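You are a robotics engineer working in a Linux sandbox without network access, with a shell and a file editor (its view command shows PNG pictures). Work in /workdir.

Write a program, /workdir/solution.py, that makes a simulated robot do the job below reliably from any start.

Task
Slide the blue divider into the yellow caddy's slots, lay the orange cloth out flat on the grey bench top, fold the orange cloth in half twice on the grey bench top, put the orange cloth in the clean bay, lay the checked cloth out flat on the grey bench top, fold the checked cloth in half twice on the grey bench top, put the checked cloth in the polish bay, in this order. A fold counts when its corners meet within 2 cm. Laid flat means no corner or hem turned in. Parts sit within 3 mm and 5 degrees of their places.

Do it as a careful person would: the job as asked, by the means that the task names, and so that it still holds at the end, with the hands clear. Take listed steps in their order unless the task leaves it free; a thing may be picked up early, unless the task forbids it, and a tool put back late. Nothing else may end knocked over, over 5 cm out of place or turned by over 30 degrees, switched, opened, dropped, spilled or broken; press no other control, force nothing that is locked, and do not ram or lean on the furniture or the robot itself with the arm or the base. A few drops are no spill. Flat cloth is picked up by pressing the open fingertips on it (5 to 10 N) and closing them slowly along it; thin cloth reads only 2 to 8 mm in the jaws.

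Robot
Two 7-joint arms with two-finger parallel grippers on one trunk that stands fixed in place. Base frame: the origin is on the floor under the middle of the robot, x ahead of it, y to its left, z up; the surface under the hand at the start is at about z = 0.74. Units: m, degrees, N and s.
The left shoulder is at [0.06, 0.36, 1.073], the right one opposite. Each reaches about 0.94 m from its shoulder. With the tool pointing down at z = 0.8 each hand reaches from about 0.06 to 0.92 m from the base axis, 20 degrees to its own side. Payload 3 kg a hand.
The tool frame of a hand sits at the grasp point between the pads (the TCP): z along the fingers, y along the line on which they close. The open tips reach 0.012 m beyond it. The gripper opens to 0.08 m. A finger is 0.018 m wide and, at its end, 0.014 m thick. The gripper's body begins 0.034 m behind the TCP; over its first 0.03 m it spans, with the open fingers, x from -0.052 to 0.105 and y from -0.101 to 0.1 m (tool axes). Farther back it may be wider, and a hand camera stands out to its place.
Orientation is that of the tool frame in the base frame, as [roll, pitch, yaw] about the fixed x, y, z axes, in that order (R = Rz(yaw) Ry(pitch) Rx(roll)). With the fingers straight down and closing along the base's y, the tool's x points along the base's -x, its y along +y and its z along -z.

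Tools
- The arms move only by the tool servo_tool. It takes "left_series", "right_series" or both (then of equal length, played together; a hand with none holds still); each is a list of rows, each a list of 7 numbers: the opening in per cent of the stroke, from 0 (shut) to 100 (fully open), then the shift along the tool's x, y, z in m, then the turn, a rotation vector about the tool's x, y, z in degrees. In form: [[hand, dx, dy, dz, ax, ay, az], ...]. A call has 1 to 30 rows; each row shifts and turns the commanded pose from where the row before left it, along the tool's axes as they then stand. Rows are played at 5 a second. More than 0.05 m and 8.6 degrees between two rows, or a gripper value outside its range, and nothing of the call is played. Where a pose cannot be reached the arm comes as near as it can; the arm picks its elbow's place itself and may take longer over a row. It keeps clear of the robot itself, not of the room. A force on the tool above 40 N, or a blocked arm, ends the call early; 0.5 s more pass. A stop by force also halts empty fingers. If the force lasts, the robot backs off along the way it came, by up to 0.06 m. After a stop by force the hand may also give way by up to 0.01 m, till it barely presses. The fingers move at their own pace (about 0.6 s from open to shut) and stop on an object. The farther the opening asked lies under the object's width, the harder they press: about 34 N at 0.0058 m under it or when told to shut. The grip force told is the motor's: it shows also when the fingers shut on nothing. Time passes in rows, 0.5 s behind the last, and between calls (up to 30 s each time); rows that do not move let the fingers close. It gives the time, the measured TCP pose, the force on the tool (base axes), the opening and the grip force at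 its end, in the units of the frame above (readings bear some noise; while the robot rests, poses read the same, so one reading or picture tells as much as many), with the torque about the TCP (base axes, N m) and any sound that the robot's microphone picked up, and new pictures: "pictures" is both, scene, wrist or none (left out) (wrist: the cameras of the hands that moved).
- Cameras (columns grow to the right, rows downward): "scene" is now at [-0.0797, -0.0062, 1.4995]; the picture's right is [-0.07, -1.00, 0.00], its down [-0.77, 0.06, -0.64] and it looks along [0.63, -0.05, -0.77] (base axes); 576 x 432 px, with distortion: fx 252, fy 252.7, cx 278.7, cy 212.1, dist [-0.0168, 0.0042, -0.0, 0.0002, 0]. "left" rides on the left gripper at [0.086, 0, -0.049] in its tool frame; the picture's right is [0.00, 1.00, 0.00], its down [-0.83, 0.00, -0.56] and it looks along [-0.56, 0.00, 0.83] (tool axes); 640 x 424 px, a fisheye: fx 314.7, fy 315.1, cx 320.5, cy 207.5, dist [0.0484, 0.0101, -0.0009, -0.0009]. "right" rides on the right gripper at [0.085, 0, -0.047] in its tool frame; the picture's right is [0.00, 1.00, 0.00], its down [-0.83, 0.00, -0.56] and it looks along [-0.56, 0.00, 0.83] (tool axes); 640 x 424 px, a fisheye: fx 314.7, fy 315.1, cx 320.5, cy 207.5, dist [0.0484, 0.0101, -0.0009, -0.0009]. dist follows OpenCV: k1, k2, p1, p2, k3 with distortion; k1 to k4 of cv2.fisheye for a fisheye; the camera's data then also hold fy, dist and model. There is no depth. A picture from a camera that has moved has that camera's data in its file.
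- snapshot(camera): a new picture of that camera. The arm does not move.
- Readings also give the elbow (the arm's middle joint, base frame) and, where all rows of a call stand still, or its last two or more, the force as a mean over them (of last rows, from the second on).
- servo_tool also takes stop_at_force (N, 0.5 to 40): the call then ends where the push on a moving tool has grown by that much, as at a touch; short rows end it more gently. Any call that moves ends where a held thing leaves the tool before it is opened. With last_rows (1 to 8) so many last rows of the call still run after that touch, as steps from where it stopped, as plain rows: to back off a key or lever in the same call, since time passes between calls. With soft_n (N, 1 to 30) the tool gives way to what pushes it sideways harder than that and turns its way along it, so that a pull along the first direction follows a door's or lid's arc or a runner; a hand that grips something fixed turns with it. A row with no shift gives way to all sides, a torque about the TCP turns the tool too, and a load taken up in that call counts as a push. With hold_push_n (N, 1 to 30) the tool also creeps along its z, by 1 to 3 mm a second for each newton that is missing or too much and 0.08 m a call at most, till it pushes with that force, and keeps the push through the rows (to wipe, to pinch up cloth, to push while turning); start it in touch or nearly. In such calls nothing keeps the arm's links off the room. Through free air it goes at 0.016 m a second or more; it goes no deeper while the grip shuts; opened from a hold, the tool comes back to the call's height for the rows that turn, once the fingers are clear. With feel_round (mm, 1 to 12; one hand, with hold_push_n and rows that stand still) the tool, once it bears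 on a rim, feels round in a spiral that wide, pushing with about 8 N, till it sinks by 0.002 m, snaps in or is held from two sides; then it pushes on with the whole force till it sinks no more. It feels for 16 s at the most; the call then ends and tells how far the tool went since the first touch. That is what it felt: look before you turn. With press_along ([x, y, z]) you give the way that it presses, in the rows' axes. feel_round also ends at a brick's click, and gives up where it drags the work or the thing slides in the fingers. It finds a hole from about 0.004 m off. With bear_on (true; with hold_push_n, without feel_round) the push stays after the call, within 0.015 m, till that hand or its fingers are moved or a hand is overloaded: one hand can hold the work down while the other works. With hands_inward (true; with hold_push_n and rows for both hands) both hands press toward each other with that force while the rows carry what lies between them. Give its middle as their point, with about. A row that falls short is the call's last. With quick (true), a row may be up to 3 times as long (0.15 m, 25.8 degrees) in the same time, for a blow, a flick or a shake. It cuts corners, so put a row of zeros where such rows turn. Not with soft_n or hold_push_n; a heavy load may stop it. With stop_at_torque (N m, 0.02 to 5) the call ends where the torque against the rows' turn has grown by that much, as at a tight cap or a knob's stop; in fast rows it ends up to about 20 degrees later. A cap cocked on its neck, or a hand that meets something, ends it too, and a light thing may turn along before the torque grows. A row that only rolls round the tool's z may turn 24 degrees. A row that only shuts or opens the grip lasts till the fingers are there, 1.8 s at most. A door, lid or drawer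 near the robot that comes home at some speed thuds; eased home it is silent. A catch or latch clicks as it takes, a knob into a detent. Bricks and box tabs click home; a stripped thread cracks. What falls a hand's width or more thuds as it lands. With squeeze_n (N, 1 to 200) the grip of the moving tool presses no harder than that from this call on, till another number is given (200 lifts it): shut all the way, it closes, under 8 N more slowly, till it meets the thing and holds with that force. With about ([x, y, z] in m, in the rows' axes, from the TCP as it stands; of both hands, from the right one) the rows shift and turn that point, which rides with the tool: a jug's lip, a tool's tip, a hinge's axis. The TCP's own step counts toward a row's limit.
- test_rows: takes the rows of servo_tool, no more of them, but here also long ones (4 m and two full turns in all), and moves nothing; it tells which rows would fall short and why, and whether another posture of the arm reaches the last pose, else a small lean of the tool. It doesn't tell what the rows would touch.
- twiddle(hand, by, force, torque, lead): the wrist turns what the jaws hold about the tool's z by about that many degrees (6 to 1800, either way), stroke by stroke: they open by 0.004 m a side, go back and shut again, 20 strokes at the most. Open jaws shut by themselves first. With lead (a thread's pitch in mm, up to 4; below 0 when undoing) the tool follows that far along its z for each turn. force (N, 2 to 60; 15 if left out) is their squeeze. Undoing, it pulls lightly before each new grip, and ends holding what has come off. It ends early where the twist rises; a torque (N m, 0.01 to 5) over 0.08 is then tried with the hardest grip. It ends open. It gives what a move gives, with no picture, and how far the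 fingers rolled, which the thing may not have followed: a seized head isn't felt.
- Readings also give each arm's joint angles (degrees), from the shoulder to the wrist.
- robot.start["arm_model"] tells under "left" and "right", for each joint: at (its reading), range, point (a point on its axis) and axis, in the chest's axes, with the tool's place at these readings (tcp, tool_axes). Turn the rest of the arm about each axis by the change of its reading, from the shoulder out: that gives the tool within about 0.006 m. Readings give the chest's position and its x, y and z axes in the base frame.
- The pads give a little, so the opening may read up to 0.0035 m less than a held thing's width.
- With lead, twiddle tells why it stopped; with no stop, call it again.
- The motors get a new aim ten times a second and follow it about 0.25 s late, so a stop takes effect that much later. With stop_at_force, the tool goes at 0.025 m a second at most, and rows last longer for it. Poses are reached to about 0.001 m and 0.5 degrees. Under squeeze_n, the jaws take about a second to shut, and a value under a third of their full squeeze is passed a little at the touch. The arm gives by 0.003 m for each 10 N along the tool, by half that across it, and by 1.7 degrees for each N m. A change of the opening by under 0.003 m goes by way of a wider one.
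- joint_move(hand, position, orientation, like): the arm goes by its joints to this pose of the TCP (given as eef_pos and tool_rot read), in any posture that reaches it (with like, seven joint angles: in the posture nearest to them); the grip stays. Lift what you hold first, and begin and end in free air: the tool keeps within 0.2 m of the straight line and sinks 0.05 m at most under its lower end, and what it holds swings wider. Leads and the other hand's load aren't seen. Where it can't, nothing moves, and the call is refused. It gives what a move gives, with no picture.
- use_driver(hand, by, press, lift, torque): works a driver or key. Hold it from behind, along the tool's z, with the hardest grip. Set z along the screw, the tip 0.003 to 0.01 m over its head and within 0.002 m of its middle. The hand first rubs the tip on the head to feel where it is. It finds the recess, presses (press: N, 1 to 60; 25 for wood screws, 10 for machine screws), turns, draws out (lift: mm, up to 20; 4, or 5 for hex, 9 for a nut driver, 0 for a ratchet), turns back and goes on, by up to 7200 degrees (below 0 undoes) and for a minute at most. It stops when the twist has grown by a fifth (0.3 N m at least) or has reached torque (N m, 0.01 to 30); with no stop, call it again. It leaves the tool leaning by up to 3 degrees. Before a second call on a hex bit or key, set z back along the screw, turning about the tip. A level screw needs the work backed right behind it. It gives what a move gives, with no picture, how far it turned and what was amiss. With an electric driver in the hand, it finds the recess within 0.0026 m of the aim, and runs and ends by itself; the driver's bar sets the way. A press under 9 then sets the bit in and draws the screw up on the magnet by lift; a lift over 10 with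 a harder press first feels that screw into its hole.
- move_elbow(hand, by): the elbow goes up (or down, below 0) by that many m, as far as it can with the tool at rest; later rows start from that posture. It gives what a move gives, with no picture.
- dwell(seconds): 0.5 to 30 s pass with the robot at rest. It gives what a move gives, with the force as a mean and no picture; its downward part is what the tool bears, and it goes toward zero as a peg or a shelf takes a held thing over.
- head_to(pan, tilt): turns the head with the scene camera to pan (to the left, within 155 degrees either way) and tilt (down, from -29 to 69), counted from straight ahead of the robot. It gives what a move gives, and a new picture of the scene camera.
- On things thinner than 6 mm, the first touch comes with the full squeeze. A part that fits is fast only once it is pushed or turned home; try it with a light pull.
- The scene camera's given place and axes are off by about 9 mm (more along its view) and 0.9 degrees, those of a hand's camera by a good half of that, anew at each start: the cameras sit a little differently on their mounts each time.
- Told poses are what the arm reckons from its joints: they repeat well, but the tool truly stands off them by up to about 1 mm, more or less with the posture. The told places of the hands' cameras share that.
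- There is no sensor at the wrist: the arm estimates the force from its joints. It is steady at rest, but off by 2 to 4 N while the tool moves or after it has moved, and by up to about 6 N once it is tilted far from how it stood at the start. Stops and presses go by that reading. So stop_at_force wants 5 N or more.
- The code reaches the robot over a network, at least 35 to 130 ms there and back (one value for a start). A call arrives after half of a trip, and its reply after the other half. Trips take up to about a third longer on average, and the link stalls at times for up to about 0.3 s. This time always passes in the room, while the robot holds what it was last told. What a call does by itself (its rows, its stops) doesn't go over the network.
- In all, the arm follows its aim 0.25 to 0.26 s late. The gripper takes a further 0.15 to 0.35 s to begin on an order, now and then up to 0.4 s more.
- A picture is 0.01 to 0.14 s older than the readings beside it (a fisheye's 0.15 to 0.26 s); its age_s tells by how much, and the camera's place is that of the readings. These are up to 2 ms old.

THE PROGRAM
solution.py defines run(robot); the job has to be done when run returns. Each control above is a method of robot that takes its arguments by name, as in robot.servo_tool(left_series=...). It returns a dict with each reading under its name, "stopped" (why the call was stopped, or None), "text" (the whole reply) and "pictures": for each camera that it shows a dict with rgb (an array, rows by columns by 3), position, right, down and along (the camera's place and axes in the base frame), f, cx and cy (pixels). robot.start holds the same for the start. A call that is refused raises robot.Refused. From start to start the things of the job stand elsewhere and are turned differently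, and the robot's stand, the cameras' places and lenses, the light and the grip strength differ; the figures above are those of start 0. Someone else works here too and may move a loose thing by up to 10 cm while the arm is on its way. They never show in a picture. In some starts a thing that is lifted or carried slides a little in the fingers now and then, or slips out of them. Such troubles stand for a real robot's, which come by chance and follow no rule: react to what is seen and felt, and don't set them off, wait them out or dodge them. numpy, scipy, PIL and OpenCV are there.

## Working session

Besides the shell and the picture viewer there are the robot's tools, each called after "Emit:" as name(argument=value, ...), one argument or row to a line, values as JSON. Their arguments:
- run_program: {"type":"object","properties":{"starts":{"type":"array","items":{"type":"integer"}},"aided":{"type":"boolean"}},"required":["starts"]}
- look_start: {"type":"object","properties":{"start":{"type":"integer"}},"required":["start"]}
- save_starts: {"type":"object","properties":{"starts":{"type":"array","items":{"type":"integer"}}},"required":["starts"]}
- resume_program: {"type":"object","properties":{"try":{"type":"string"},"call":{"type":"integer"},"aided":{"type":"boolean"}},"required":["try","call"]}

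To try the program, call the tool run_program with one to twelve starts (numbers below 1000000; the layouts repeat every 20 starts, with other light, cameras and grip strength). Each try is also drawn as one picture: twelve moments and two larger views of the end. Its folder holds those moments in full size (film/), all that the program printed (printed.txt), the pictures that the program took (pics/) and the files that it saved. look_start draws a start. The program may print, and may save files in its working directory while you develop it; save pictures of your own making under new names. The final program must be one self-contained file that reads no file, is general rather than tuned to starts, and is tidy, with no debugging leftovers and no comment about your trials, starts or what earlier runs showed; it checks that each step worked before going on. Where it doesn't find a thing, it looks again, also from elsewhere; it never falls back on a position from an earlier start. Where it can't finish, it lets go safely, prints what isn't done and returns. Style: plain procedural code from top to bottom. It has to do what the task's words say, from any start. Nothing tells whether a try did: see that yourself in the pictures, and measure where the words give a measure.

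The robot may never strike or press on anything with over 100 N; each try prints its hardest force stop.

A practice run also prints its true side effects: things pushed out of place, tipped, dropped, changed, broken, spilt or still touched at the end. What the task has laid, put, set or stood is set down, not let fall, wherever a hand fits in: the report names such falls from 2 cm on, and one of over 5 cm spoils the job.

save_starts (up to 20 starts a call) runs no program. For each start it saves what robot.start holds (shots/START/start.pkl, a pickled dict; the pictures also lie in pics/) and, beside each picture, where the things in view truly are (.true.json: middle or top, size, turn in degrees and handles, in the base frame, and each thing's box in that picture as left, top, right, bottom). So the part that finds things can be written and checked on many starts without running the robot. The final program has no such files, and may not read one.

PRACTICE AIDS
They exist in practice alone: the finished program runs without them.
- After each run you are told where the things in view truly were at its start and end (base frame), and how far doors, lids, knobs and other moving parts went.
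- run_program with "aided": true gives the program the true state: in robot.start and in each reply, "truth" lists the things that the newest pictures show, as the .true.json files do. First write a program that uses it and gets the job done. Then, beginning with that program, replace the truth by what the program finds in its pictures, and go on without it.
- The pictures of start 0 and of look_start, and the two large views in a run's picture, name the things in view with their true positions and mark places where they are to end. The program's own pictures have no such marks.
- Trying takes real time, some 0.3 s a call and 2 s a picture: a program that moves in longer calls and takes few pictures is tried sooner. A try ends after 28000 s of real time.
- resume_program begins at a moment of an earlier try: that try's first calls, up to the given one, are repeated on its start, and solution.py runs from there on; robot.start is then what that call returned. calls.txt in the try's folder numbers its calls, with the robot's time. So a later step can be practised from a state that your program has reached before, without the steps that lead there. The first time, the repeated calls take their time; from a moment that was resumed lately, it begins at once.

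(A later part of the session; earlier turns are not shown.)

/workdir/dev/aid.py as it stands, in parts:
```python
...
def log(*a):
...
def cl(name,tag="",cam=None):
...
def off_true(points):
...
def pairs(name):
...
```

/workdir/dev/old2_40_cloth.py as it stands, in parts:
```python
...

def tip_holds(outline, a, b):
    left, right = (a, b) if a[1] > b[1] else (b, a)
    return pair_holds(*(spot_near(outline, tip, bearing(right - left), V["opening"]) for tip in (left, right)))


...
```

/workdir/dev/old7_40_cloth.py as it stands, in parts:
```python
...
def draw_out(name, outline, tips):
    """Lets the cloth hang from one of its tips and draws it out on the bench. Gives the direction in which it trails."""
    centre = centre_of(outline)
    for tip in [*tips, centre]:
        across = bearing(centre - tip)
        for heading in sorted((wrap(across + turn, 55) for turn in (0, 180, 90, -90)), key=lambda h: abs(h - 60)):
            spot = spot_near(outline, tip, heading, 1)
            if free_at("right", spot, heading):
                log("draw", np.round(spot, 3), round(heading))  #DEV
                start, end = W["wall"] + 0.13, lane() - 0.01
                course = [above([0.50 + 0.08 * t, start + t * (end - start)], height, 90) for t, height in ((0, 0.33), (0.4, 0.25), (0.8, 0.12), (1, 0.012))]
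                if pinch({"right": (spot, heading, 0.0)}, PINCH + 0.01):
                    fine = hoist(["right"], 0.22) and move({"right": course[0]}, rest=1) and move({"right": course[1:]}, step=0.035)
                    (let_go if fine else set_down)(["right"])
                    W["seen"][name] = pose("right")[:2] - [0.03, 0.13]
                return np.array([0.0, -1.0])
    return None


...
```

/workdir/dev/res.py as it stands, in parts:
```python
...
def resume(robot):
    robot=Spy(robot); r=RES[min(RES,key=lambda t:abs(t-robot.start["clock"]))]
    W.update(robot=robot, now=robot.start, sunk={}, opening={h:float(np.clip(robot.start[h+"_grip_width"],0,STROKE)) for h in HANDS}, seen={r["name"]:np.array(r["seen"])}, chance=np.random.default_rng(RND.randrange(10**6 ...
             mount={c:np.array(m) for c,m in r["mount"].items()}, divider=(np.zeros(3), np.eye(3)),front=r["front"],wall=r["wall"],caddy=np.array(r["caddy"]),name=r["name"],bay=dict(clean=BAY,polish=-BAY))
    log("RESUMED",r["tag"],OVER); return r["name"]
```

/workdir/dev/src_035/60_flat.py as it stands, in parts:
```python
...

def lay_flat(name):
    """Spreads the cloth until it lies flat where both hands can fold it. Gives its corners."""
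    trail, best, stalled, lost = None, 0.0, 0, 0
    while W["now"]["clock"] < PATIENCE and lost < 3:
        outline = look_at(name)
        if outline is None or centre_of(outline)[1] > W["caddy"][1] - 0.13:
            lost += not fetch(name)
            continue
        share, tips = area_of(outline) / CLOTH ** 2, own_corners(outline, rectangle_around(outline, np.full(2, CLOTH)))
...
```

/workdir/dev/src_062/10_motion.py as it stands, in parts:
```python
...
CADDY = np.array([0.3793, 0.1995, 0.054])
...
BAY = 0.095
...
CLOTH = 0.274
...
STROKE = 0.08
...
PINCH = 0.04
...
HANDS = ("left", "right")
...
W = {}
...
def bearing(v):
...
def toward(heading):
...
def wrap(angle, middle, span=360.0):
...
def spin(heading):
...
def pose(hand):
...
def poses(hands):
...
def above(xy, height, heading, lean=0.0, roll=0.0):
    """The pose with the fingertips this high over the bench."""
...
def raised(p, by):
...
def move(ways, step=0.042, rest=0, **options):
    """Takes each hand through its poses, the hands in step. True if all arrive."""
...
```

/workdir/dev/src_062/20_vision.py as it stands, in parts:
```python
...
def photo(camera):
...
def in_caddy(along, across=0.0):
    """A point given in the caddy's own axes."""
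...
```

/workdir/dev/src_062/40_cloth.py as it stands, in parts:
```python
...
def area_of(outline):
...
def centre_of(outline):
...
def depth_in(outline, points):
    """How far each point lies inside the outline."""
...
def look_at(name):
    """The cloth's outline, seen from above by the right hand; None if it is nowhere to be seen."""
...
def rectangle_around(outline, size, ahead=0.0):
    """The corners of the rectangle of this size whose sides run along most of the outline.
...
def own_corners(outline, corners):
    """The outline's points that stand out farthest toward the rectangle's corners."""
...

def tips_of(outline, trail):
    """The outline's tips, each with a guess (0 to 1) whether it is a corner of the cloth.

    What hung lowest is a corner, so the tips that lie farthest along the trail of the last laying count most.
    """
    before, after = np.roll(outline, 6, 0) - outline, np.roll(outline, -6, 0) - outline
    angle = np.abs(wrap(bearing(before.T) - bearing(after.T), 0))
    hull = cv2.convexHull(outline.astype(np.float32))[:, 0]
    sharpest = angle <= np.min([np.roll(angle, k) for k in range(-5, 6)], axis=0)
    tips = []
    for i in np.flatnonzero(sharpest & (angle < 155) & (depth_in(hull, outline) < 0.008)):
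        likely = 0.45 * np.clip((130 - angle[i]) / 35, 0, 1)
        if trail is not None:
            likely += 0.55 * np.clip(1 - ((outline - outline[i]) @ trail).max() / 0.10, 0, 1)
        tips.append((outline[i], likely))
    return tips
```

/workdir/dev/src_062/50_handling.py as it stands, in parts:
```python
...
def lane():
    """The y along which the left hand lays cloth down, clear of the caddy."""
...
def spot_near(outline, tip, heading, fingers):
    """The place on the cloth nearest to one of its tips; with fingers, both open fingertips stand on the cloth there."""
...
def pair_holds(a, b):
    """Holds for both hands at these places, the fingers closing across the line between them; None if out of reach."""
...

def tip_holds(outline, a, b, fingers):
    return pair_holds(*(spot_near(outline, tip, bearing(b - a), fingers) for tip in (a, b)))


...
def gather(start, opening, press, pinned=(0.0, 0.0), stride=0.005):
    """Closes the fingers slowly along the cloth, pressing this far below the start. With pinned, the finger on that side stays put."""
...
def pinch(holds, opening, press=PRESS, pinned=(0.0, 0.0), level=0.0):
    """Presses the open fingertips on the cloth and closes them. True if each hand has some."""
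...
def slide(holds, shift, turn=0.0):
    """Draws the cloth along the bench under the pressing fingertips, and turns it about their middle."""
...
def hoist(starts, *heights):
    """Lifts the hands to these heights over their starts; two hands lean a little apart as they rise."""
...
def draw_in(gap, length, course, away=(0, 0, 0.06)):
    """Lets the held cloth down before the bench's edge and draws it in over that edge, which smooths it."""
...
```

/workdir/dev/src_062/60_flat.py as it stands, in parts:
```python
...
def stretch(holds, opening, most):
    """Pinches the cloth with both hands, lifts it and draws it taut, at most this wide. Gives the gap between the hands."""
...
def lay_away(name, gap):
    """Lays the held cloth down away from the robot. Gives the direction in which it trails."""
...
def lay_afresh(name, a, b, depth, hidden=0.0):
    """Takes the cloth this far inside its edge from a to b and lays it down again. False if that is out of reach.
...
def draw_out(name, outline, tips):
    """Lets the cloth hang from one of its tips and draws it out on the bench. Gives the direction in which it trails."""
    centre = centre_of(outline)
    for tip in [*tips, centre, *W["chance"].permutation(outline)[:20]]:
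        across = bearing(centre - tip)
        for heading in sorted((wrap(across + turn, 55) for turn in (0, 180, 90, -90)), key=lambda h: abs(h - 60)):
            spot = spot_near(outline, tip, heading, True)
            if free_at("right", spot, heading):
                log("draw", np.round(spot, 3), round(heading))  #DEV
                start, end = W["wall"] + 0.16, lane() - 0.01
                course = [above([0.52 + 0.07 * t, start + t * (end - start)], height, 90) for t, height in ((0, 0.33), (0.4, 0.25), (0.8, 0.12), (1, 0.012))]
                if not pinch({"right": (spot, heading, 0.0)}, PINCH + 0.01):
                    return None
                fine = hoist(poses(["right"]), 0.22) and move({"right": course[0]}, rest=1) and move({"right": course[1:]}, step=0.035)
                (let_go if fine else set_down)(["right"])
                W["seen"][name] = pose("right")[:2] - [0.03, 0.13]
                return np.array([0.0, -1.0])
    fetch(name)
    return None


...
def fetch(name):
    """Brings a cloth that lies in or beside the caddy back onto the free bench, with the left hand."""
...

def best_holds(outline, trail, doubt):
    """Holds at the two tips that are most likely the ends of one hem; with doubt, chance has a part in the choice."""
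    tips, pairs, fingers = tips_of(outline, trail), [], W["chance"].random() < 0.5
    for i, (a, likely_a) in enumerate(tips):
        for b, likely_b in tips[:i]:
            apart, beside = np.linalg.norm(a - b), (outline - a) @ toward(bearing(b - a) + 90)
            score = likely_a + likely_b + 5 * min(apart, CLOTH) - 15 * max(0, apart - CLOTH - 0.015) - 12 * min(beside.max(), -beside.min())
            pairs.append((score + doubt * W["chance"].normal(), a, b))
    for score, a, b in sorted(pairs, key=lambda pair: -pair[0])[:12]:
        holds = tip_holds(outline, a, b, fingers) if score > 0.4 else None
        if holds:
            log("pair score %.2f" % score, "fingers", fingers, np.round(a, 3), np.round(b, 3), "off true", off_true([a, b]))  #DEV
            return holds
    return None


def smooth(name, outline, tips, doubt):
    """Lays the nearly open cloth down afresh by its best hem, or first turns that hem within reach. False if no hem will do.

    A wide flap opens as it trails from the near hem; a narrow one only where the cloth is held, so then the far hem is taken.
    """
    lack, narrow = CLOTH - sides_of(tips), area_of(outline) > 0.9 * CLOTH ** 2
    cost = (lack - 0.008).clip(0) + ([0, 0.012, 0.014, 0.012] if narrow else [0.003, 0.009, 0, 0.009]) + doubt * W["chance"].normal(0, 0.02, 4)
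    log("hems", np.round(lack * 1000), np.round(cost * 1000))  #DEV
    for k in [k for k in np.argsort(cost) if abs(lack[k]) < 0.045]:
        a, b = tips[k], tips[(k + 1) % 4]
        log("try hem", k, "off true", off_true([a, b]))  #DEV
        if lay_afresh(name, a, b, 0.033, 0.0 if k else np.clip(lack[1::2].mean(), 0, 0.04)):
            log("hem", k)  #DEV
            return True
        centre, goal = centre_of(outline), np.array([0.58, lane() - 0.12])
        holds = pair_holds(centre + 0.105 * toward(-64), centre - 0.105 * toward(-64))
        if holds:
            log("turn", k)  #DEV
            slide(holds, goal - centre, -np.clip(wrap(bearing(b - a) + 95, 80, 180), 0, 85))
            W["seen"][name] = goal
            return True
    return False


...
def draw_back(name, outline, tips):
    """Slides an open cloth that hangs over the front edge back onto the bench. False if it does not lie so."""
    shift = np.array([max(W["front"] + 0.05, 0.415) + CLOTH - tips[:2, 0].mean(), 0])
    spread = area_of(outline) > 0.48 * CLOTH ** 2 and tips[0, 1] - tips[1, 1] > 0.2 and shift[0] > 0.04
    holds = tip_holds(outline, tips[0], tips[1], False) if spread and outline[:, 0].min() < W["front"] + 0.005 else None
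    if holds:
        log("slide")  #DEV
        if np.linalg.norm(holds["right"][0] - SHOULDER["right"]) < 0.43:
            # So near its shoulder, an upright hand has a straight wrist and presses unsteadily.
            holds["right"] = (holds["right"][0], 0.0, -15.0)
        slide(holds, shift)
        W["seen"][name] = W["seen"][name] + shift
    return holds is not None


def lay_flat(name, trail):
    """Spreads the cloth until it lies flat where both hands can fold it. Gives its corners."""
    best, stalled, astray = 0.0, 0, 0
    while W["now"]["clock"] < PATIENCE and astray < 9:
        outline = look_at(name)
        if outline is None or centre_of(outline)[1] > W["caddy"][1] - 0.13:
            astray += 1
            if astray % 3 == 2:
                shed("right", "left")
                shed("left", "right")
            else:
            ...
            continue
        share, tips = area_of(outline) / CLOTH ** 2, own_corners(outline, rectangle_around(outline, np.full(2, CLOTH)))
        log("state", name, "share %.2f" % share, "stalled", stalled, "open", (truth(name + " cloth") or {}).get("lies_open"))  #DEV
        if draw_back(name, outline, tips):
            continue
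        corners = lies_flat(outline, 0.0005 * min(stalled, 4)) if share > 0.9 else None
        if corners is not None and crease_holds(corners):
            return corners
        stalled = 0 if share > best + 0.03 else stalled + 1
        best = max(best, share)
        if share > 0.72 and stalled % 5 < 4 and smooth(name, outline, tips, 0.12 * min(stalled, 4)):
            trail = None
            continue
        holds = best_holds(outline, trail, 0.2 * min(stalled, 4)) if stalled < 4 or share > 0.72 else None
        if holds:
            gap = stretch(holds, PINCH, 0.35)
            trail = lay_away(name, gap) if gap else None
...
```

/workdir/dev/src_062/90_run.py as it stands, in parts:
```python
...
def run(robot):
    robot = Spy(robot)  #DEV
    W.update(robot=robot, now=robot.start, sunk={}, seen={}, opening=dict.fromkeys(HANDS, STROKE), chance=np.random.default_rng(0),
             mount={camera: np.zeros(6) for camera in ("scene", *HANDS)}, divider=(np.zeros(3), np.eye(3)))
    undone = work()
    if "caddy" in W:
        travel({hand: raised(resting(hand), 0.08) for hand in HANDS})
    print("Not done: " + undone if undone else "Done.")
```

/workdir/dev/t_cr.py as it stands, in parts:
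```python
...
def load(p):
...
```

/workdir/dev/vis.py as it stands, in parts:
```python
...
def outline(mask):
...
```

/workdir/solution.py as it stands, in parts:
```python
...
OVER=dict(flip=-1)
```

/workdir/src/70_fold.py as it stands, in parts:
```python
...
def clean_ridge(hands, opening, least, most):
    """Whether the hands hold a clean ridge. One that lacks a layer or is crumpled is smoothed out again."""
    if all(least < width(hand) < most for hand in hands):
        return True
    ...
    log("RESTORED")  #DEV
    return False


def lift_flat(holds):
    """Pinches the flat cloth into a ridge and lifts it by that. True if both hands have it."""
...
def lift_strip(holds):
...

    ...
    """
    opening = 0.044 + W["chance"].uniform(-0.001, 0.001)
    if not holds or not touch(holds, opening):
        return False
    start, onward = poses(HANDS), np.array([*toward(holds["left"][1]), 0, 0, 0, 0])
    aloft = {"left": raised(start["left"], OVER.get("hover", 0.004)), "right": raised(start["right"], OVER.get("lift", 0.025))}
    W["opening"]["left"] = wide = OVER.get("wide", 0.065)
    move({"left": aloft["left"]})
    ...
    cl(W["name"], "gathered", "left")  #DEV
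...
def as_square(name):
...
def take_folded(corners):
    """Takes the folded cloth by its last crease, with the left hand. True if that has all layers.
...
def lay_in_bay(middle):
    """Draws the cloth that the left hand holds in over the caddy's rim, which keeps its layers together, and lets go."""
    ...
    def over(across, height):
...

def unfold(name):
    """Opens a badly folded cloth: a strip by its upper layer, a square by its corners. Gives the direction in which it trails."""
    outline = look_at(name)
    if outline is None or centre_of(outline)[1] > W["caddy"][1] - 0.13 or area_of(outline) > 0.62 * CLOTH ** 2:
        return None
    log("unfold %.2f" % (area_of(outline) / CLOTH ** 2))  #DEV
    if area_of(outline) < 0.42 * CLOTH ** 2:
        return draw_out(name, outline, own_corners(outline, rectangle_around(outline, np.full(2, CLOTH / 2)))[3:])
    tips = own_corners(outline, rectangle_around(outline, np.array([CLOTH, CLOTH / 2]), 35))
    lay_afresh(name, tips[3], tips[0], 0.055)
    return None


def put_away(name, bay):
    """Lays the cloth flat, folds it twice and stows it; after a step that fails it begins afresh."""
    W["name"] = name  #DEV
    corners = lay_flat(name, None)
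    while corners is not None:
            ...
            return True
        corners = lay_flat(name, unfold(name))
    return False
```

```bash
cd /workdir; for s in 128:03 127:21 129:18 134:26; do st=${s%:*}; n=${s#*:}; awk "/^look$n/{f=1} f{print; k++} k>11{exit}" runs/062_start$st/log.txt | grep -v "seen\|state" | cut -c1-330; echo; done; python3 - <<'E'
import sys; sys.path.insert(0,'/workdir/dev')
import t_fit2 as T, numpy as np
print([ (int(1000*np.linalg.norm(r['picks'][0]-r['picks'][1])), int(100*r['after'])) for r in T.rows if r['n']=='03' and r['kind']=='P'])
print(sorted(int(p['f']['gap']*100) for r,L in T.S if r['n']=='03' for p in L if p['y'] and p['feas']))
print(np.histogram([p['h'] for r,L in T.S if r['share']>.4 and not any(p['y'] and p['feas'] for p in L) for p in L if p['y']],np.arange(-200,-19,10)))
E
```

```text
look03 #55 t=99(191) elb 0.25 [8, -19, 13, 130, -18, 78, -64]
pair score 0.88 fingers False [ 0.404 -0.259] [ 0.518 -0.237] off true [ 5. 31.]
touch #57 t=108(200) | L [0.5101, -0.2494, 0.7558] F[0.4, 1.0, 2.2] w39.6 | R [0.4161, -0.2739, 0.7599] F[-1.7, 0.3, 11.5] w39.6 elb 0.22 [-15, 30, 35, 162, 37, -29, -38]
pinch #58 t=112(215) | L [0.5105, -0.2493, 0.7557] F[0.5, 0.6, 4.5] w2.6 | R [0.4166, -0.2742, 0.758] F[-0.2, -1.7, 17.0] w7.7 elb 0.22 [-16, 30, 35, 162, 37, -29, -37]
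   STOP call 62 stopped in row 10 (right hand): the held thing left the tool; the commanded pose is now the measured one
   SHORT [[0.0, 0.088, 0.001, 0.0, 5.906, 0.375]] stopped in row 10 (right hand): the held thing left the tool; the commanded pose is now the measured one
taut 0.247 #62 t=127(252) | L [0.5795, -0.057, 1.0245] F[-0.8, 0.0, 0.7] w2.4 | R [0.5796, -0.3023, 1.0227] F[-0.4, -0.3, -0.5] w0.0 elb 0.12 [-87, 23, 95, 128, -20, 55, -70]
SET DOWN #62 t=127(252) | L [0.5795, -0.057, 1.0245] F[-0.8, 0.0, 0.7] w2.4 | R [0.5796, -0.3023, 1.0227] F[-0.4, -0.3, -0.5] w0.0 elb 0.12 [-87, 23, 95, 128, -20, 55, -70]
   STOP call 63 stopped in row 7 (right hand): the arm was blocked; the commanded pose is now the measured one
   SHORT [[0.0, 0.0, 0.153, 0.1, 0.0, 0.3], [0.0, 0.002, 0.154, 0.1, 0.1, 0.5]] stopped in row 7 (right hand): the arm was blocked; the commanded pose is now the measured one

look21 #283 t=685(1953) elb 0.29 [28, 8, 2, 99, -21, 86, -56]
pair score 2.10 fingers False [ 0.716 -0.061] [ 0.724 -0.333] off true [82.  5.]
touch #285 t=691(1961) | L [0.7014, -0.0701, 0.7558] F[-0.6, 0.8, 7.0] w39.6 | R [0.7149, -0.3049, 0.7545] F[-0.7, 0.5, 1.9] w39.4 elb 0.25 [4, 46, 1, 100, 0, 34, -88]
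pinch #286 t=701(1994) | L [0.7027, -0.071, 0.7555] F[0.4, -0.2, 8.7] w3.4 | R [0.7146, -0.3047, 0.7542] F[-0.4, 0.2, 6.4] w4.9 elb 0.25 [4, 46, 1, 100, 0, 34, -89]
   STOP call 289 stopped in row 18 (right hand): the held thing left the tool; the commanded pose is now the measured one
   SHORT [[0.0, 0.051, 0.001, 0.3, 0.1, 0.1]] stopped in row 18 (right hand): the held thing left the tool; the commanded pose is now the measured one
taut 0.299 #289 t=710(2022) | L [0.5807, -0.0526, 1.0211] F[-0.6, 0.1, -0.5] w2.9 | R [0.5797, -0.3524, 1.0214] F[-0.2, 1.0, -0.3] w0.0 elb 0.23 [0, -2, 1, 128, 0, 54, -89]
SET DOWN #289 t=710(2022) | L [0.5807, -0.0526, 1.0211] F[-0.6, 0.1, -0.5] w2.9 | R [0.5797, -0.3524, 1.0214] F[-0.2, 1.0, -0.3] w0.0 elb 0.23 [0, -2, 1, 128, 0, 54, -89]
look22 #294 t=719(2048) elb 0.30 [22, 17, 9, 87, -23, 89, -56]

look18 #249 t=573(1529) elb 0.32 [37, 14, -3, 91, -19, 89, -53]
pair score 2.00 fingers True [ 0.563 -0.089] [ 0.69  -0.256] off true [34. 10.]
touch #251 t=578(1543) | L [0.5934, -0.0956, 0.757] F[0.7, 1.1, 3.7] w39.9 | R [0.6929, -0.2318, 0.7546] F[-0.1, -0.3, 3.2] w39.9 elb 0.29 [12, 45, 0, 103, 0, 32, -114]
pinch #252 t=589(1584) | L [0.5957, -0.0961, 0.7586] F[2.8, 1.1, 10.7] w5.0 | R [0.6936, -0.2316, 0.7544] F[0.8, -0.5, 7.4] w3.8 elb 0.29 [11, 45, 0, 102, 0, 33, -114]
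   STOP call 255 stopped in row 14 (right hand): the held thing left the tool; the commanded pose is now the measured one
   SHORT [[0.0, 0.069, 0.0, 0.004, 0.1, 0.161]] stopped in row 14 (right hand): the held thing left the tool; the commanded pose is now the measured one
taut 0.218 #255 t=596(1640) | L [0.5799, -0.0539, 1.0237] F[2.5, -0.3, 0.6] w4.0 | R [0.5797, -0.2731, 1.0217] F[0.6, -0.1, -0.4] w0.0 elb 0.24 [12, 0, -2, 127, 0, 53, -80]
SET DOWN #255 t=596(1640) | L [0.5799, -0.0539, 1.0237] F[2.5, -0.3, 0.6] w4.0 | R [0.5797, -0.2731, 1.0217] F[0.6, -0.1, -0.4] w0.0 elb 0.24 [12, 0, -2, 127, 0, 53, -80]
look19 #260 t=604(1678) elb 0.33 [29, 22, 2, 79, -22, 91, -56]

look26 #322 t=762(2135) elb 0.30 [52, 18, -18, 87, -14, 90, -54]
pair score 2.13 fingers False [ 0.602 -0.014] [ 0.608 -0.198] off true [96.  3.]
touch #324 t=768(2142) | L [0.6171, -0.0172, 0.7557] F[0.0, 0.2, 4.3] w39.9 | R [0.6232, -0.1911, 0.7546] F[1.6, -0.6, 2.8] w39.9 elb 0.29 [28, 39, -11, 116, 15, 27, -86]
pinch #325 t=775(2164) | L [0.6178, -0.0175, 0.7556] F[-1.3, 0.6, 8.9] w10.0 | R [0.6244, -0.1907, 0.7544] F[0.9, -1.4, 6.0] w2.2 elb 0.29 [28, 39, -10, 116, 15, 26, -86]
taut 0.349 #329 t=788(2230) | L [0.5799, -0.0054, 1.0235] F[-0.5, -2.2, 0.9] w2.1 | R [0.58, -0.3541, 1.022] F[1.6, 2.2, 0.3] w2.2 elb 0.18 [22, -2, -22, 128, -1, 54, -89]
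   STOP call 330 stopped in row 9 (right hand): the arm was blocked; the commanded pose is now the measured one
   SHORT [[0.071, 0.001, 0.208, 0.3, 1.9, 9.3], [0.071, 0.001, 0.207, 0.1, 0.0, 9.0]] stopped in row 9 (right hand): the arm was blocked; the commanded pose is now the measured one
out #330 t=790(2246) | L [0.2818, -0.0058, 1.0054] F[-0.6, -0.8, 1.5] w1.9 | R [0.2827, -0.3512, 1.0045] F[-0.4, 2.6, 2.3] w2.2 elb 0.12 [22, -31, -20, 156, -6, 89, -80]
SET DOWN #330 t=790(2246) | L [0.2818, -0.0058, 1.0054] F[-0.6, -0.8, 1.5] w1.9 | R [0.2827, -0.3512, 1.0045] F[-0.4, 2.6, 2.3] w2.2 elb 0.12 [22, -31, -20, 156, -6, 89, -80]
   straighten right [25.4, 7.4, -23.1, 149.3, 6.7, 24.0, -93.9]

[(133, 56), (136, 28), (114, 71), (114, 89), (113, 72), (115, 70), (136, 28), (116, 83), (115, 27), (134, 28), (116, 28), (136, 40), (136, 28), (137, 28), (114, 75), (114, 89), (115, 81), (113, 80), (135, 23), (115, 91), (108, 59), (114, 78), (114, 20), (110, 92), (112, 90), (113, 16), (116, 18), (107, 56), (132, 52), (139, 42), (114, 25), (134, 51), (161, 83), (135, 38)]
[164, 168, 168, 168, 169, 172, 173, 173, 173, 173, 173, 173, 173, 174, 174, 174, 174, 174, 174, 174, 174, 174, 174, 174, 174, 174, 175, 175, 175, 175, 175, 176, 176, 176]
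(array([ 1,  2,  5,  2,  3,  1,  0,  3,  4,  7,  4,  4,  0,  0,  3,  9,  8,
       11]), array([-200, -190, -180, -170, -160, -150, -140, -130, -120, -110, -100,
        -90,  -80,  -70,  -60,  -50,  -40,  -30,  -20]))
```

```bash
cd /workdir; python3 - <<'E'
s=open('/workdir/src/40_cloth.py').read()
i=s.index('def tips_of(')
s=s[:i]+'''def tips_of(outline, trail):
    """The places of the outline's tips in it, each with a score for being a corner of the cloth.

    What hung lowest is a corner, and what was held seldom is, so it counts where a tip lies along the trail of the last laying.
    """
    before, after = np.roll(outline, 4, 0) - outline, np.roll(outline, -4, 0) - outline
    angle = np.abs(wrap(bearing(before.T) - bearing(after.T), 0))
    hull = cv2.convexHull(outline.astype(np.float32))[:, 0]
    sharpest = angle <= np.min([np.roll(angle, k) for k in range(-4, 5)], axis=0)
    tips = []
    for i in np.flatnonzero(sharpest & (angle < 150) & (depth_in(hull, outline) < 0.008)):
        score = 1.7 * np.clip((128 - angle[i]) / 20, 0, 1)
        if trail is not None:
            way = (outline - outline[i]) @ trail
            score += 0.5 * max(0, 1 - way.max() / 0.10) - 1.4 * max(0, 1 + way.min() / 0.04)
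        tips.append((i, score))
    return tips


def hems_of(outline, trail, doubt):
    """Pairs of tips that may be the ends of one hem, the likeliest first; with doubt, chance has a part in their scores.

    A hem runs along the outline for about its own length and has the cloth on one side.
    """
    tips, hems = tips_of(outline, trail), []
    for k, (i, first) in enumerate(tips):
        for j, second in tips[:k]:
            a, b, along = outline[i], outline[j], 0.004 * min(i - j, len(outline) + j - i)
            beside = (outline - a) @ toward(bearing(b - a) + 90)
            less, more = sorted((beside.max(), -beside.min()))
            if 0.135 < np.linalg.norm(a - b) < CLOTH + 0.025:
                hems.append((first + second - 22 * abs(along - CLOTH) + 9 * more - 14 * less + doubt * W["chance"].normal(), a, b))
    return sorted(hems, key=lambda hem: -hem[0])


'''
open('/workdir/src/40_cloth.py','w').write(s)
E
cat > dev/t_fit3.py <<'E'
import sys,glob,pickle,numpy as np,collections,warnings
warnings.simplefilter('ignore')
G={}; exec(''.join(l for f in sorted(glob.glob('/workdir/src/[0-8]*.py')) for l in open(f) if '#DEV' not in l),G); W=G['W']; W['chance']=np.random.default_rng(0)
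rows=pickle.load(open('/workdir/dev/tips.pkl','rb')); R=[]
for r in rows:
    W.update(r['W']); o=r['o']; trail={'P':np.array([-1.,0]),'D':np.array([0,-1.])}.get(r['prev'])
    H=G['hems_of'](o,trail,0)
    def y(h):
        D=np.linalg.norm(r['c'][None,:,:2]-np.array(h[1:])[:,None],axis=2); k=D.argmin(1); return bool((D.min(1)<0.02).all() and (k[0]-k[1])%2)
    F=next((h for h in H if G['tip_holds'](o,h[1],h[2],False)),None)
    R.append((r['share'],H[0][0] if H else -9,y(H[0]) if H else False,F[0] if F else -9,y(F) if F else False,r['n']=='03',r['prev']=='D'))
R=np.array(R,float); print('n',len(R),'top',R[:,2].sum(),'topF',R[:,4].sum(),'none feasible',(R[:,3]==-9).sum(),'first',R[R[:,5]>0,4].mean())
for lo,hi in ((-9,0),(0,1),(1,2),(2,3),(3,4),(4,5),(5,9)): m=(R[:,3]>lo)&(R[:,3]<=hi); print('feasible score',lo,hi,int(R[m,4].sum()),'/',m.sum())
for sh in (0.3,0.4):
  for th in (2.5,3,3.5):
    for mg in (0.3,0.7,1.2):
        m=(R[:,0]>sh)&(R[:,1]>th)&(R[:,1]-R[:,3]>mg); print(sh,th,mg,'turns',m.sum(),'right after',int(R[m,2].sum()),'right without',int(R[m,4].sum()))
E
python3 dev/t_fit3.py
```

```text
n 306 top 110.0 topF 105.0 none feasible 31 first 0.9705882352941176
feasible score -9 0 0 / 7
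feasible score 0 1 1 / 16
feasible score 1 2 15 / 50
feasible score 2 3 30 / 71
feasible score 3 4 12 / 52
feasible score 4 5 25 / 53
feasible score 5 9 22 / 26
0.3 2.5 0.3 turns 58 right after 43 right without 8
0.3 2.5 0.7 turns 47 right after 34 right without 5
0.3 2.5 1.2 turns 40 right after 30 right without 1
0.3 3 0.3 turns 56 right after 43 right without 7
0.3 3 0.7 turns 45 right after 34 right without 4
0.3 3 1.2 turns 40 right after 30 right without 1
0.3 3.5 0.3 turns 53 right after 43 right without 7
0.3 3.5 0.7 turns 42 right after 34 right without 4
0.3 3.5 1.2 turns 37 right after 30 right without 1
0.4 2.5 0.3 turns 49 right after 40 right without 6
0.4 2.5 0.7 turns 39 right after 32 right without 4
0.4 2.5 1.2 turns 34 right after 28 right without 1
0.4 3 0.3 turns 49 right after 40 right without 6
0.4 3 0.7 turns 39 right after 32 right without 4
0.4 3 1.2 turns 34 right after 28 right without 1
0.4 3.5 0.3 turns 49 right after 40 right without 6
0.4 3.5 0.7 turns 39 right after 32 right without 4
0.4 3.5 1.2 turns 34 right after 28 right without 1
```

```bash
cd /workdir; python3 - <<'E'
import pickle,numpy as np
rows=[r for r in pickle.load(open('/workdir/dev/rounds.pkl','rb')) if r['kind']=='P']
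for cls in ('adjacent','one'):
  for f in (True,False):
    for lo,hi in ((0,.5),(.5,1)):
        a=np.array([r['after'] for r in rows if r['cls']==cls and r['fingers']==f and lo<r['share']<=hi]); print(cls,f,lo,len(a),'%.2f'%a.mean(),'>.72 %.2f >.88 %.2f'%((a>.72).mean(),(a>.88).mean()))
print([(r['d'][-12:-9]+r['d'][-3:],r['w'],r.get('taut'),int(100*r['after'])) for r in rows if r['n']=='03' and r['cls']=='adjacent'])
import collections
T=collections.defaultdict(list)
for r in rows:
    if 'taut' in r and r['w']: T[min(int(r['taut']*50),17)*20].append(r['after'])
for k in sorted(T): print(k,len(T[k]),'%.2f'%np.mean(T[k]))
E
cat src/20_vision.py | grep -n "^def \|PATIENCE" | head -50
```

```text
adjacent True 0 18 0.63 >.72 0.44 >.88 0.11
adjacent True 0.5 19 0.82 >.72 0.89 >.88 0.16
adjacent False 0 21 0.72 >.72 0.57 >.88 0.38
adjacent False 0.5 24 0.90 >.72 0.92 >.88 0.79
one True 0 25 0.40 >.72 0.00 >.88 0.00
one True 0.5 18 0.69 >.72 0.28 >.88 0.00
one False 0 80 0.50 >.72 0.15 >.88 0.05
one False 0.5 20 0.67 >.72 0.35 >.88 0.10
[('062125', [2.3, 2.3], 0.232, 92), ('062126', [2.5, 2.3], 0.236, 90), ('062134', [2.7, 2.4], 0.188, 83)]
80 2 0.44
100 14 0.40
120 10 0.46
140 11 0.59
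160 16 0.59
180 21 0.56
200 21 0.58
220 27 0.73
240 76 0.74
260 16 0.56
280 15 0.42
300 8 0.51
320 7 0.43
340 10 0.42
3:def photo(camera):
7:def view_from(hand, goal):
18:def placed(picture, mount=None):
25:def bend(picture, angle):
34:def project(picture, points):
42:def sights(picture, pixels):
51:def on_level(picture, rays, z):
57:def balanced(rgb):
65:def blobs(mask, least):
72:def rim_of(mask):
77:def filled(mask):
81:def grown(mask, by):
85:def sample(image, pixels):
90:def edge_sights(picture, mask, tone, count):
106:def middle_of(picture, mask, z):
111:def top_view(picture, x_range, y_range, z, cell):
128:def caddy_marks(picture):
148:def divider_marks(picture, near, within):
161:def box(middle, axes, size):
166:def caddy_shell():
172:def misfit(eye, rays, corners):
185:def fit(marks, mounts=(0,) * 12, caddy=(0,) * 3, divider=(0,) * 6):
225:def guess_caddy(marks):
232:def find_caddy(picture):
246:def in_caddy(along, across=0.0):
251:def by_caddy(points):
256:def word_shape(ink):
263:def read_labels(pictures):
280:def find_bench_edges(picture):
293:def survey():
```

```bash
cd /workdir; python3 - <<'E'
s=open('/workdir/src/60_flat.py').read()
i=s.index('def best_holds('); j=s.index('def smooth(')
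s=s[:i]+'''def turn_hem(name, outline, a, b):
    """Slides and turns the cloth to where both hands can take the hem from a to b. Gives the turn, or None if they cannot get at it."""
    line = centre_of(outline) + np.linspace(-0.105, 0.105, 22)[:, None] * toward(-64)
    line = line[depth_in(outline, line) > 0.015]
    holds = pair_holds(line[0], line[-1]) if len(line) > 12 else None
    if holds is None:
        return None
    W["seen"][name], turn = np.array([0.58, lane() - 0.12]), -np.clip(wrap(bearing(b - a), -65, 180) + 95, 0, 85)
    log("turn %.0f" % turn)  #DEV
    slide(holds, W["seen"][name] - (line[0] + line[-1]) / 2, turn)
    return turn


def spread(name, outline, trail, doubt, may_turn):
    """Stretches the cloth by the likeliest hem, or first turns that hem within reach.

    Gives what it did, if anything, and the heading along which the cloth trails now.
    """
    hems = [hem for hem in hems_of(outline, trail, doubt) if hem[0] > 0.5]
    for score, a, b in [*hems, (0.0, None, None)]:
        holds = tip_holds(outline, a, b) if score else None
        if score and not holds:
            continue
        if may_turn and hems and hems[0][0] > max(3, score + 0.3):
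            turn = turn_hem(name, outline, *hems[0][1:])
            if turn is not None:
                return "turned", None if trail is None else trail + turn
        if holds:
            log("pair score %.2f" % score, "fingers False", np.round(a, 3), np.round(b, 3), "off true", off_true([a, b]))  #DEV
            gap = stretch(holds, PINCH, 0.29)
            return "stretched", lay_away(name, gap) if gap else None
    return None, trail


'''+s[j:]
s=s.replace('''        centre, goal = centre_of(outline), np.array([0.58, lane() - 0.12])
        holds = pair_holds(centre + 0.105 * toward(-64), centre - 0.105 * toward(-64))
        if holds:
            log("turn", k)  #DEV
            slide(holds, goal - centre, -np.clip(wrap(bearing(b - a) + 95, 80, 180), 0, 85))
            W["seen"][name] = goal
            return True
''','''        if turn_hem(name, outline, a, b) is not None:
            return True
''')
open('/workdir/src/60_flat.py','w').write(s)
E
grep -n "trail" src/*.py | grep -v "^src/40"
```

```text
src/60_flat.py:18:    """Lays the held cloth down away from the robot. Gives the direction in which it trails."""
src/60_flat.py:51:    """Lets the cloth hang from one of its tips and draws it out on the bench. Gives the direction in which it trails."""
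src/60_flat.py:101:    """Frees a cloth that may be caught on this hand's open fingers: the other hand pins what trails from it."""
src/60_flat.py:142:def spread(name, outline, trail, doubt, may_turn):
src/60_flat.py:145:    Gives what it did, if anything, and the heading along which the cloth trails now.
src/60_flat.py:147:    hems = [hem for hem in hems_of(outline, trail, doubt) if hem[0] > 0.5]
src/60_flat.py:155:                return "turned", None if trail is None else trail + turn
src/60_flat.py:160:    return None, trail
src/60_flat.py:166:    A wide flap opens as it trails from the near hem; a narrow one only where the cloth is held, so then the far hem is taken.
src/60_flat.py:205:def lay_flat(name, trail):
src/60_flat.py:228:            trail = None
src/60_flat.py:230:        holds = best_holds(outline, trail, 0.2 * min(stalled, 4)) if stalled < 4 or share > 0.72 else None
src/60_flat.py:233:            trail = lay_away(name, gap) if gap else None
src/60_flat.py:235:            tips = sorted(tips_of(outline, trail), key=lambda tip: -tip[1] + 0.3 * W["chance"].normal())
src/60_flat.py:236:            trail, best, stalled = draw_out(name, outline, [tip for tip, _ in tips]), 0.0, 0
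src/70_fold.py:195:    """Opens a badly folded cloth: a strip by its upper layer, a square by its corners. Gives the direction in which it trails."""
```

```bash
cd /workdir; python3 - <<'E'
s=open('/workdir/src/60_flat.py').read()
i=s.index('def turn_hem('); j=s.index('def smooth(')
s=s[:i]+'''def turn_hem(name, outline, a, b):
    """Slides and turns the cloth to where both hands can take the hem from a to b. False if they cannot get at it."""
    line = centre_of(outline) + np.linspace(-0.105, 0.105, 22)[:, None] * toward(-64)
    line = line[depth_in(outline, line) > 0.015]
    holds = pair_holds(line[0], line[-1]) if len(line) > 12 else None
    if holds:
        goal, turn = np.array([0.58, lane() - 0.12]), -np.clip(wrap(bearing(b - a), -65, 180) + 95, 0, 85)
        log("turn %.0f" % turn)  #DEV
        slide(holds, goal - (line[0] + line[-1]) / 2, turn)
        W["seen"][name], W["trail"] = goal, spin(turn)[:2, :2] @ W["trail"]
    return holds is not None


def best_holds(outline, hems):
    """The score of the likeliest hem that both hands reach, and their holds at its ends."""
    for score, a, b in hems:
        holds = tip_holds(outline, a, b)
        if holds:
            W["pick"] = (score, a, b)  #DEV
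            return score, holds
    return 0.0, None


'''+s[j:]
s=s.replace("if turn_hem(name, outline, a, b) is not None:","if turn_hem(name, outline, a, b):")
s=s.replace('''    """Lays the held cloth down away from the robot. Gives the direction in which it trails."""
    W["seen"][name] = np.array([0.58, lane() - gap / 2])
    return np.array([-1.0, 0.0]) if draw_in(gap, 0.25, [(0.63, lane(), 0.03), (0.69, lane(), 0.01)]) else None
''','''    """Lays the held cloth down away from the robot."""
    W["seen"][name] = np.array([0.58, lane() - gap / 2])
    if draw_in(gap, 0.25, [(0.63, lane(), 0.03), (0.69, lane(), 0.01)]):
        W["trail"] = toward(180)
''')
s=s.replace(''' draws it out on the bench. Gives the direction in which it trails."""''',''' draws it out on the bench."""''')
s=s.replace('''                if not pinch({"right": (spot, heading, 0.0)}, PINCH + 0.01):
                    return None
                fine = hoist(poses(["right"]), 0.22) and move({"right": course[0]}, rest=1) and move({"right": course[1:]}, step=0.035)
                (let_go if fine else set_down)(["right"])
                W["seen"][name] = pose("right")[:2] - [0.03, 0.13]
                return np.array([0.0, -1.0])
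    fetch(name)
    return None
''','''                if pinch({"right": (spot, heading, 0.0)}, PINCH + 0.01):
                    fine = hoist(poses(["right"]), 0.22) and move({"right": course[0]}, rest=1) and move({"right": course[1:]}, step=0.035)
                    (let_go if fine else set_down)(["right"])
                    W["seen"][name], W["trail"] = pose("right")[:2] - [0.03, 0.13], toward(-90)
                return
    fetch(name)
''')
s=s.replace("tip_holds(outline, tips[0], tips[1], False)","tip_holds(outline, tips[0], tips[1])")
s=s.replace("def lay_flat(name, trail):","def lay_flat(name):").replace("best, stalled, astray = 0.0, 0, 0","best, stalled, astray, turned = 0.0, 0, 0, False")
i=s.index("        stalled = 0 if share > best")
s=s[:i]+'''        stalled = 0 if share > best + 0.03 else stalled + (not turned)
        best = max(best, share)
        if share > 0.72 and stalled % 5 < 4 and smooth(name, outline, tips, 0.12 * min(stalled, 4)):
            turned = False
            continue
        hems = hems_of(outline, 0.4 * min(stalled, 4))
        score, holds = best_holds(outline, hems)
        better = share > 0.3 and bool(hems) and hems[0][0] > max(3, score + 0.3)
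        turned = better and not turned and turn_hem(name, outline, *hems[0][1:])
        if turned:
            continue
        if score > 0.5 and (stalled < 5 or share > 0.72):
            log("pair score %.2f" % score, "fingers False", *np.round(W["pick"][1:], 3), "off true", off_true(W["pick"][1:]))  #DEV
            gap = stretch(holds, PINCH, 0.29)
            if gap:
                lay_away(name, gap)
        else:
            tips = sorted(tips_of(outline), key=lambda tip: -tip[1] + 0.6 * W["chance"].normal())
            draw_out(name, outline, [outline[i] for i, _ in tips])
            best, stalled = 0.0, 0
    return None
'''
open('/workdir/src/60_flat.py','w').write(s)

s=open('/workdir/src/40_cloth.py').read()
s=s.replace("def tips_of(outline, trail):","def tips_of(outline):").replace("def hems_of(outline, trail, doubt):","def hems_of(outline, doubt):").replace("tips_of(outline, trail), []","tips_of(outline), []")
s=s.replace('''        if trail is not None:
            way = (outline - outline[i]) @ trail''','''        if W["trail"].any():
            way = (outline - outline[i]) @ W["trail"]''')
open('/workdir/src/40_cloth.py','w').write(s)

s=open('/workdir/src/50_handling.py').read()
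s=s.replace("def tip_holds(outline, a, b, fingers):","def tip_holds(outline, a, b):").replace("spot_near(outline, tip, bearing(b - a), fingers) for","spot_near(outline, tip, bearing(b - a), False) for")
s=s.replace('''        return False
    gather(poses(holds), opening, press, pinned)
''','''        return False
    W["trail"] = np.zeros(2)
    gather(poses(holds), opening, press, pinned)
''')
open('/workdir/src/50_handling.py','w').write(s)

s=open('/workdir/src/70_fold.py').read()
i=s.index("def unfold("); j=s.index("def put_away(")
s=s[:i]+'''def unfold(name):
    """Opens a badly folded cloth: a strip by its upper layer, a square by its corners."""
    outline = look_at(name)
    if outline is None or centre_of(outline)[1] > W["caddy"][1] - 0.13:
        return
    log("unfold %.2f" % (area_of(outline) / CLOTH ** 2))  #DEV
    if area_of(outline) < 0.42 * CLOTH ** 2:
        draw_out(name, outline, own_corners(outline, rectangle_around(outline, np.full(2, CLOTH / 2)))[3:])
    elif area_of(outline) < 0.62 * CLOTH ** 2:
        tips = own_corners(outline, rectangle_around(outline, np.array([CLOTH, CLOTH / 2]), 35))
        lay_afresh(name, tips[3], tips[0], 0.055)


'''+s[j:]
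s=s.replace("lay_flat(name, None)","lay_flat(name)").replace("        corners = lay_flat(name, unfold(name))","        unfold(name)\n        corners = lay_flat(name)")
open('/workdir/src/70_fold.py','w').write(s)
s=open('/workdir/src/90_run.py').read()
s=s.replace('''opening=dict.fromkeys(HANDS, STROKE), chance=np.random.default_rng(0),
             mount''','''trail=np.zeros(2), opening=dict.fromkeys(HANDS, STROKE),
             chance=np.random.default_rng(0), mount''')
open('/workdir/src/90_run.py','w').write(s)
E
sed -i 's/sunk={}, opening/sunk={}, trail=np.zeros(2), opening/' dev/res.py dev/mkres.py; cat dev/fake4.py | head -70; sed -n '/^def lay_in_bay/,/^def stowed/p' src/70_fold.py
```

```text
import sys,os,pickle,glob,json,cv2
os.chdir('/tmp'); G={}; exec(compile(open('/workdir/solution.py').read(),'solution.py','exec'),G)
import numpy as np; from scipy.spatial.transform import Rotation as R
src=open('/workdir/dev/fake.py').read()
start=pickle.load(open('/workdir/shots/0/start.pkl','rb'))
exec(src[src.index('class Robot'):src.index('rb=Robot()')].replace('max(0.003,','max(0.0035,'))
L=lambda r,k: pickle.load(open('/workdir/runs/%s/top%02d.pkl'%(r,k),'rb'))
seq=[L('012_start0',k) for k in (1,3,7,8,9,10,11,12)]+[L('029_start0',1),L('033_start0',1)]*2+[L('012_start0',12),L('029_start0',1),L('033_start0',1)]
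if len(sys.argv)>1: seq=[L('012_start'+sys.argv[1],k) for k in range(2,16)]
rb=Robot(); W=G['W']
def survey(): W.update({k:seq[0]['W'][k] for k in ('front','wall','caddy','mount')},bay=dict(clean=.095,polish=-.095)); return True
G['survey']=survey; G['fit_divider']=lambda:True; old=G['look_at']; G['log']=print; G['clear_away']=lambda n:None
def look_at(name):
    D=seq.pop(0) if seq else sys.exit('ran out of looks'); rb.pic=D['W']['picture']; rb.truth=[D['truth']]; return old(name)
G['look_at']=look_at
G['run'](rb)
def lay_in_bay(middle):
    """Draws the cloth that the left hand holds in over the caddy's rim, which keeps its layers together, and lets go."""
    along, sense, length, lean, start = middle + np.copysign(0.004, middle), -np.sign(middle), 0.113, 0, pose("left")
    sense *= OVER.get("flip", 1); length -= OVER.get("bite", 0); lean = OVER.get("lean", lean)  #DEV

    def over(across, height):
        return above(in_caddy(along, sense * across), height, W["caddy"][2] - 180 * (middle > 0), lean)

    lift, radius = [above(start[:2], length + spare, start[3], lean) for spare in (0.03, 0.10)], length - 0.035
    if move({"left": [*lift, over(-0.165, length + 0.10), over(-0.165, CADDY[2] + radius)]}, step=0.03, rest=2) and held(["left"]):
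        say("over bay", ["left"]); cl(W["name"], "hang", "left")  #DEV
        arc = [over(-0.098 + radius * np.sin(a), CADDY[2] + radius * np.cos(a)) for a in (0, 0.4, 0.8, 1.2)]
        move({"left": [*arc, over(length - 0.10, 0.045), over(length - 0.072, 0.016)]}, step=0.015)
        say("in bay", ["left"])  #DEV
        let_go(["left"], away=(0, 0, 0.10))
        return True
    bring_out()
    return False


def stowed(name, bay):
```

```bash
cd /workdir; python3 - <<'E'
s=open('/workdir/src/70_fold.py').read()
s=''.join(l for l in s.splitlines(True) if not ('OVER' in l and '#DEV' in l))
s=s.replace('W["opening"]["left"] = wide = OVER.get("wide", 0.065)','W["opening"]["left"] = wide')
s=s.replace('''    opening = 0.044 + W["chance"].uniform(-0.001, 0.001)
    if not holds or''','''    opening, wide = 0.044 + W["chance"].uniform(-0.001, 0.001), 0.062
    if not holds or''')
s=s.replace('OVER.get("hover", 0.004)','0.004').replace('OVER.get("lift", 0.025)','0.025')
s=s.replace('''    """Draws the cloth that the left hand holds in over the caddy's rim, which keeps its layers together, and lets go."""
    along, sense, length, lean, start = middle + np.copysign(0.004, middle), -np.sign(middle), 0.113, 0, pose("left")
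''','''    """Draws the cloth that the left hand holds in over the caddy's rim, which keeps its layers together, and lets go.

    It comes to lie the other way up, so that the layers creep back by what they crept when it was laid on the bench.
    """
    sense, length, start = np.sign(middle), 0.113, pose("left")
''')
s=s.replace('above(in_caddy(along, sense * across), height, W["caddy"][2] - 180 * (middle > 0), lean)','above(in_caddy(middle + sense * 0.004, sense * across), height, W["caddy"][2] - 180 * (middle > 0))')
s=s.replace("length + spare, start[3], lean)","length + spare, start[3])").replace("over(-0.165, length + 0.10), over(-0.165, CADDY","over(-0.16, length + 0.10), over(-0.16, CADDY")
open('/workdir/src/70_fold.py','w').write(s)
E
grep -c OVER src/*.py; cat > dev/x36.py <<'E'
def run(robot):
    name=resume(robot); W["opening"].update(left=0.03,right=0.03); W["seen"][name]=np.array([0.49,-0.055])
    c=as_square(name)
    if take_folded(c):
        start=pose("left")
        lay_in_bay(-BAY); photo("left"); cl(name,"stowed"); log("STOWED PAIRS",pairs(name))
        move({"left":[raised(pose("left"),0.08),raised(start,0.12)]}); log(W["now"]["left_joint angles"])
        for p in (above([0.376,0.41],0.213,0),above([0.376,0.41],0.132,0),above([0.376,0.35],0.132,0),above([0.376,0.28],0.09,0)):
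            log(move({"left":p},step=0.03),W["now"]["left_joint angles"],W["now"]["left_elbow"],W["now"]["clock"],np.round(pose("left"),3))
E
dev/b.sh x36 "a=1"; python3 dev/lint.py
```

```text
src/10_motion.py:0
src/20_vision.py:0
src/30_divider.py:0
src/40_cloth.py:0
src/50_handling.py:0
src/60_flat.py:0
src/70_fold.py:0
src/90_run.py:0
built
unused ['clear_away', 'fit_divider', 'put_away', 'run', 'start_no', 'survey']
dups []
```

Emit:
resume_program(
  try="063_start131",
  call=172,
  aided=true,
)

```text
start 131: the program ran to its end; ended at 421 s after 25 calls; force stops 0; side effects: none; picture: runs/066_start131/film.png
truly, at the start (base frame, m): blue divider middle [0.551, 0.437, 0.78], turned -94.0 degrees; orange cloth middle [0.512, -0.271, 0.758], its own corners [[0.489, -0.289, 0.741], [0.45, -0.206, 0.741], [0.538, -0.183, 0.741], [0.585, -0.351, 0.741]], 30% lying open; grey bench top top [0.745, 0.295, 0.74], turned 90.0 degrees; clean bay top [0.67, 0.25, 0.744], turned -180.0 degrees; checked cloth middle [0.738, -0.255, 0.757], its own corners [[0.794, -0.303, 0.744], [0.783, -0.192, 0.743], [0.73, -0.143, 0.744], [0.703, -0.316, 0.745]], 27% lying open; polish bay top [0.48, 0.25, 0.744], turned -180.0 degrees; yellow wiper caddy middle [0.575, 0.25, 0.767], turned -180.0 degrees; divider rest middle [0.551, 0.437, 0.751], turned -94.0 degrees
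truly, at the end (base frame, m): blue divider middle [0.574, 0.249, 0.778], turned 180.0 degrees; orange cloth middle [0.477, 0.24, 0.748], its own corners [[0.411, 0.304, 0.746], [0.406, 0.303, 0.747], [0.406, 0.299, 0.749], [0.413, 0.3, 0.745]], 27% lying open; grey bench top top [0.745, 0.295, 0.74], turned 90.0 degrees; clean bay top [0.67, 0.25, 0.744], turned -180.0 degrees; checked cloth middle [0.76, -0.439, 0.757], its own corners [[0.716, -0.479, 0.741], [0.822, -0.485, 0.742], [0.776, -0.404, 0.741], [0.72, -0.382, 0.741]], 23% lying open; polish bay top [0.48, 0.25, 0.744], turned -180.0 degrees; yellow wiper caddy middle [0.575, 0.25, 0.767], turned -180.0 degrees; divider rest middle [0.551, 0.437, 0.751], turned -94.0 degrees
```

```bash
cd /workdir; tail -13 runs/066_start131/log.txt | cut -c1-200
```

```text
pinch #5 t=374(36) | R [0.5244, -0.0932, 0.7555] F[3.0, -4.5, 12.5] w2.9 elb 0.31 [34, 33, -3, 128, 10, 20, -19]
pinch #9 t=387(87) | L [0.5022, 0.0043, 0.8083] F[-2.3, 1.0, -1.8] w3.6 elb 0.30 [47, 16, -6, 140, 6, 12, -4]
    edge ora [[418, 26, 746], [423, 29, 743], [430, 28, 741], [419, 22, 747]] open 0.12 top 0.849 sides [7, 7, 14, 4]
over bay #15 t=399(144) | L [0.4753, 0.4109, 0.8842] F[1.1, -0.2, -0.5] w3.4 elb 0.21 [30, 9, -25, 127, 6, 45, -79]
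    hang ora [[410, 404, 764], [407, 418, 766], [417, 436, 771], [419, 398, 768]] open 0.07 top 0.904 sides [14, 21, 38, 12]
in bay #17 t=404(176) | L [0.4779, 0.2093, 0.7696] F[0.2, 3.7, 2.3] w3.7 elb 0.21 [30, 9, -25, 127, 6, 45, -79]
    stowed ora [[411, 304, 746], [406, 303, 747], [406, 299, 749], [413, 300, 745]] open 0.27 top 0.757 sides [5, 4, 8, 5]
STOWED PAIRS [4. 5. 5. 8. 8. 8.]
[6.1, 25.9, 23.0, 110.5, 34.0, 68.1, -131.4]
True [-37.1, -36.3, 32.0, 166.3, 25.3, 48.4, -27.6] [-0.018, 0.2459, 1.3691] 418.2 [ 0.376  0.41   0.963  0.1    0.2   -0.4  ]
True [-39.5, -19.5, 37.6, 169.5, 24.9, 28.5, -25.7] [0.0581, 0.2931, 1.3929] 419.3 [ 0.376  0.41   0.884  0.    -0.1    0.2  ]
True [-33.7, -22.0, 44.3, 169.9, 30.9, 29.8, -18.9] [0.0391, 0.277, 1.3881] 420.3 [ 0.375  0.351  0.884  0.    -0.     0.3  ]
True [-36.0, -8.6, 57.3, 168.3, 24.8, 17.9, -2.5] [0.0981, 0.3019, 1.3921] 421.4 [ 0.376  0.279  0.842  0.1   -0.1   -0.1  ]
```

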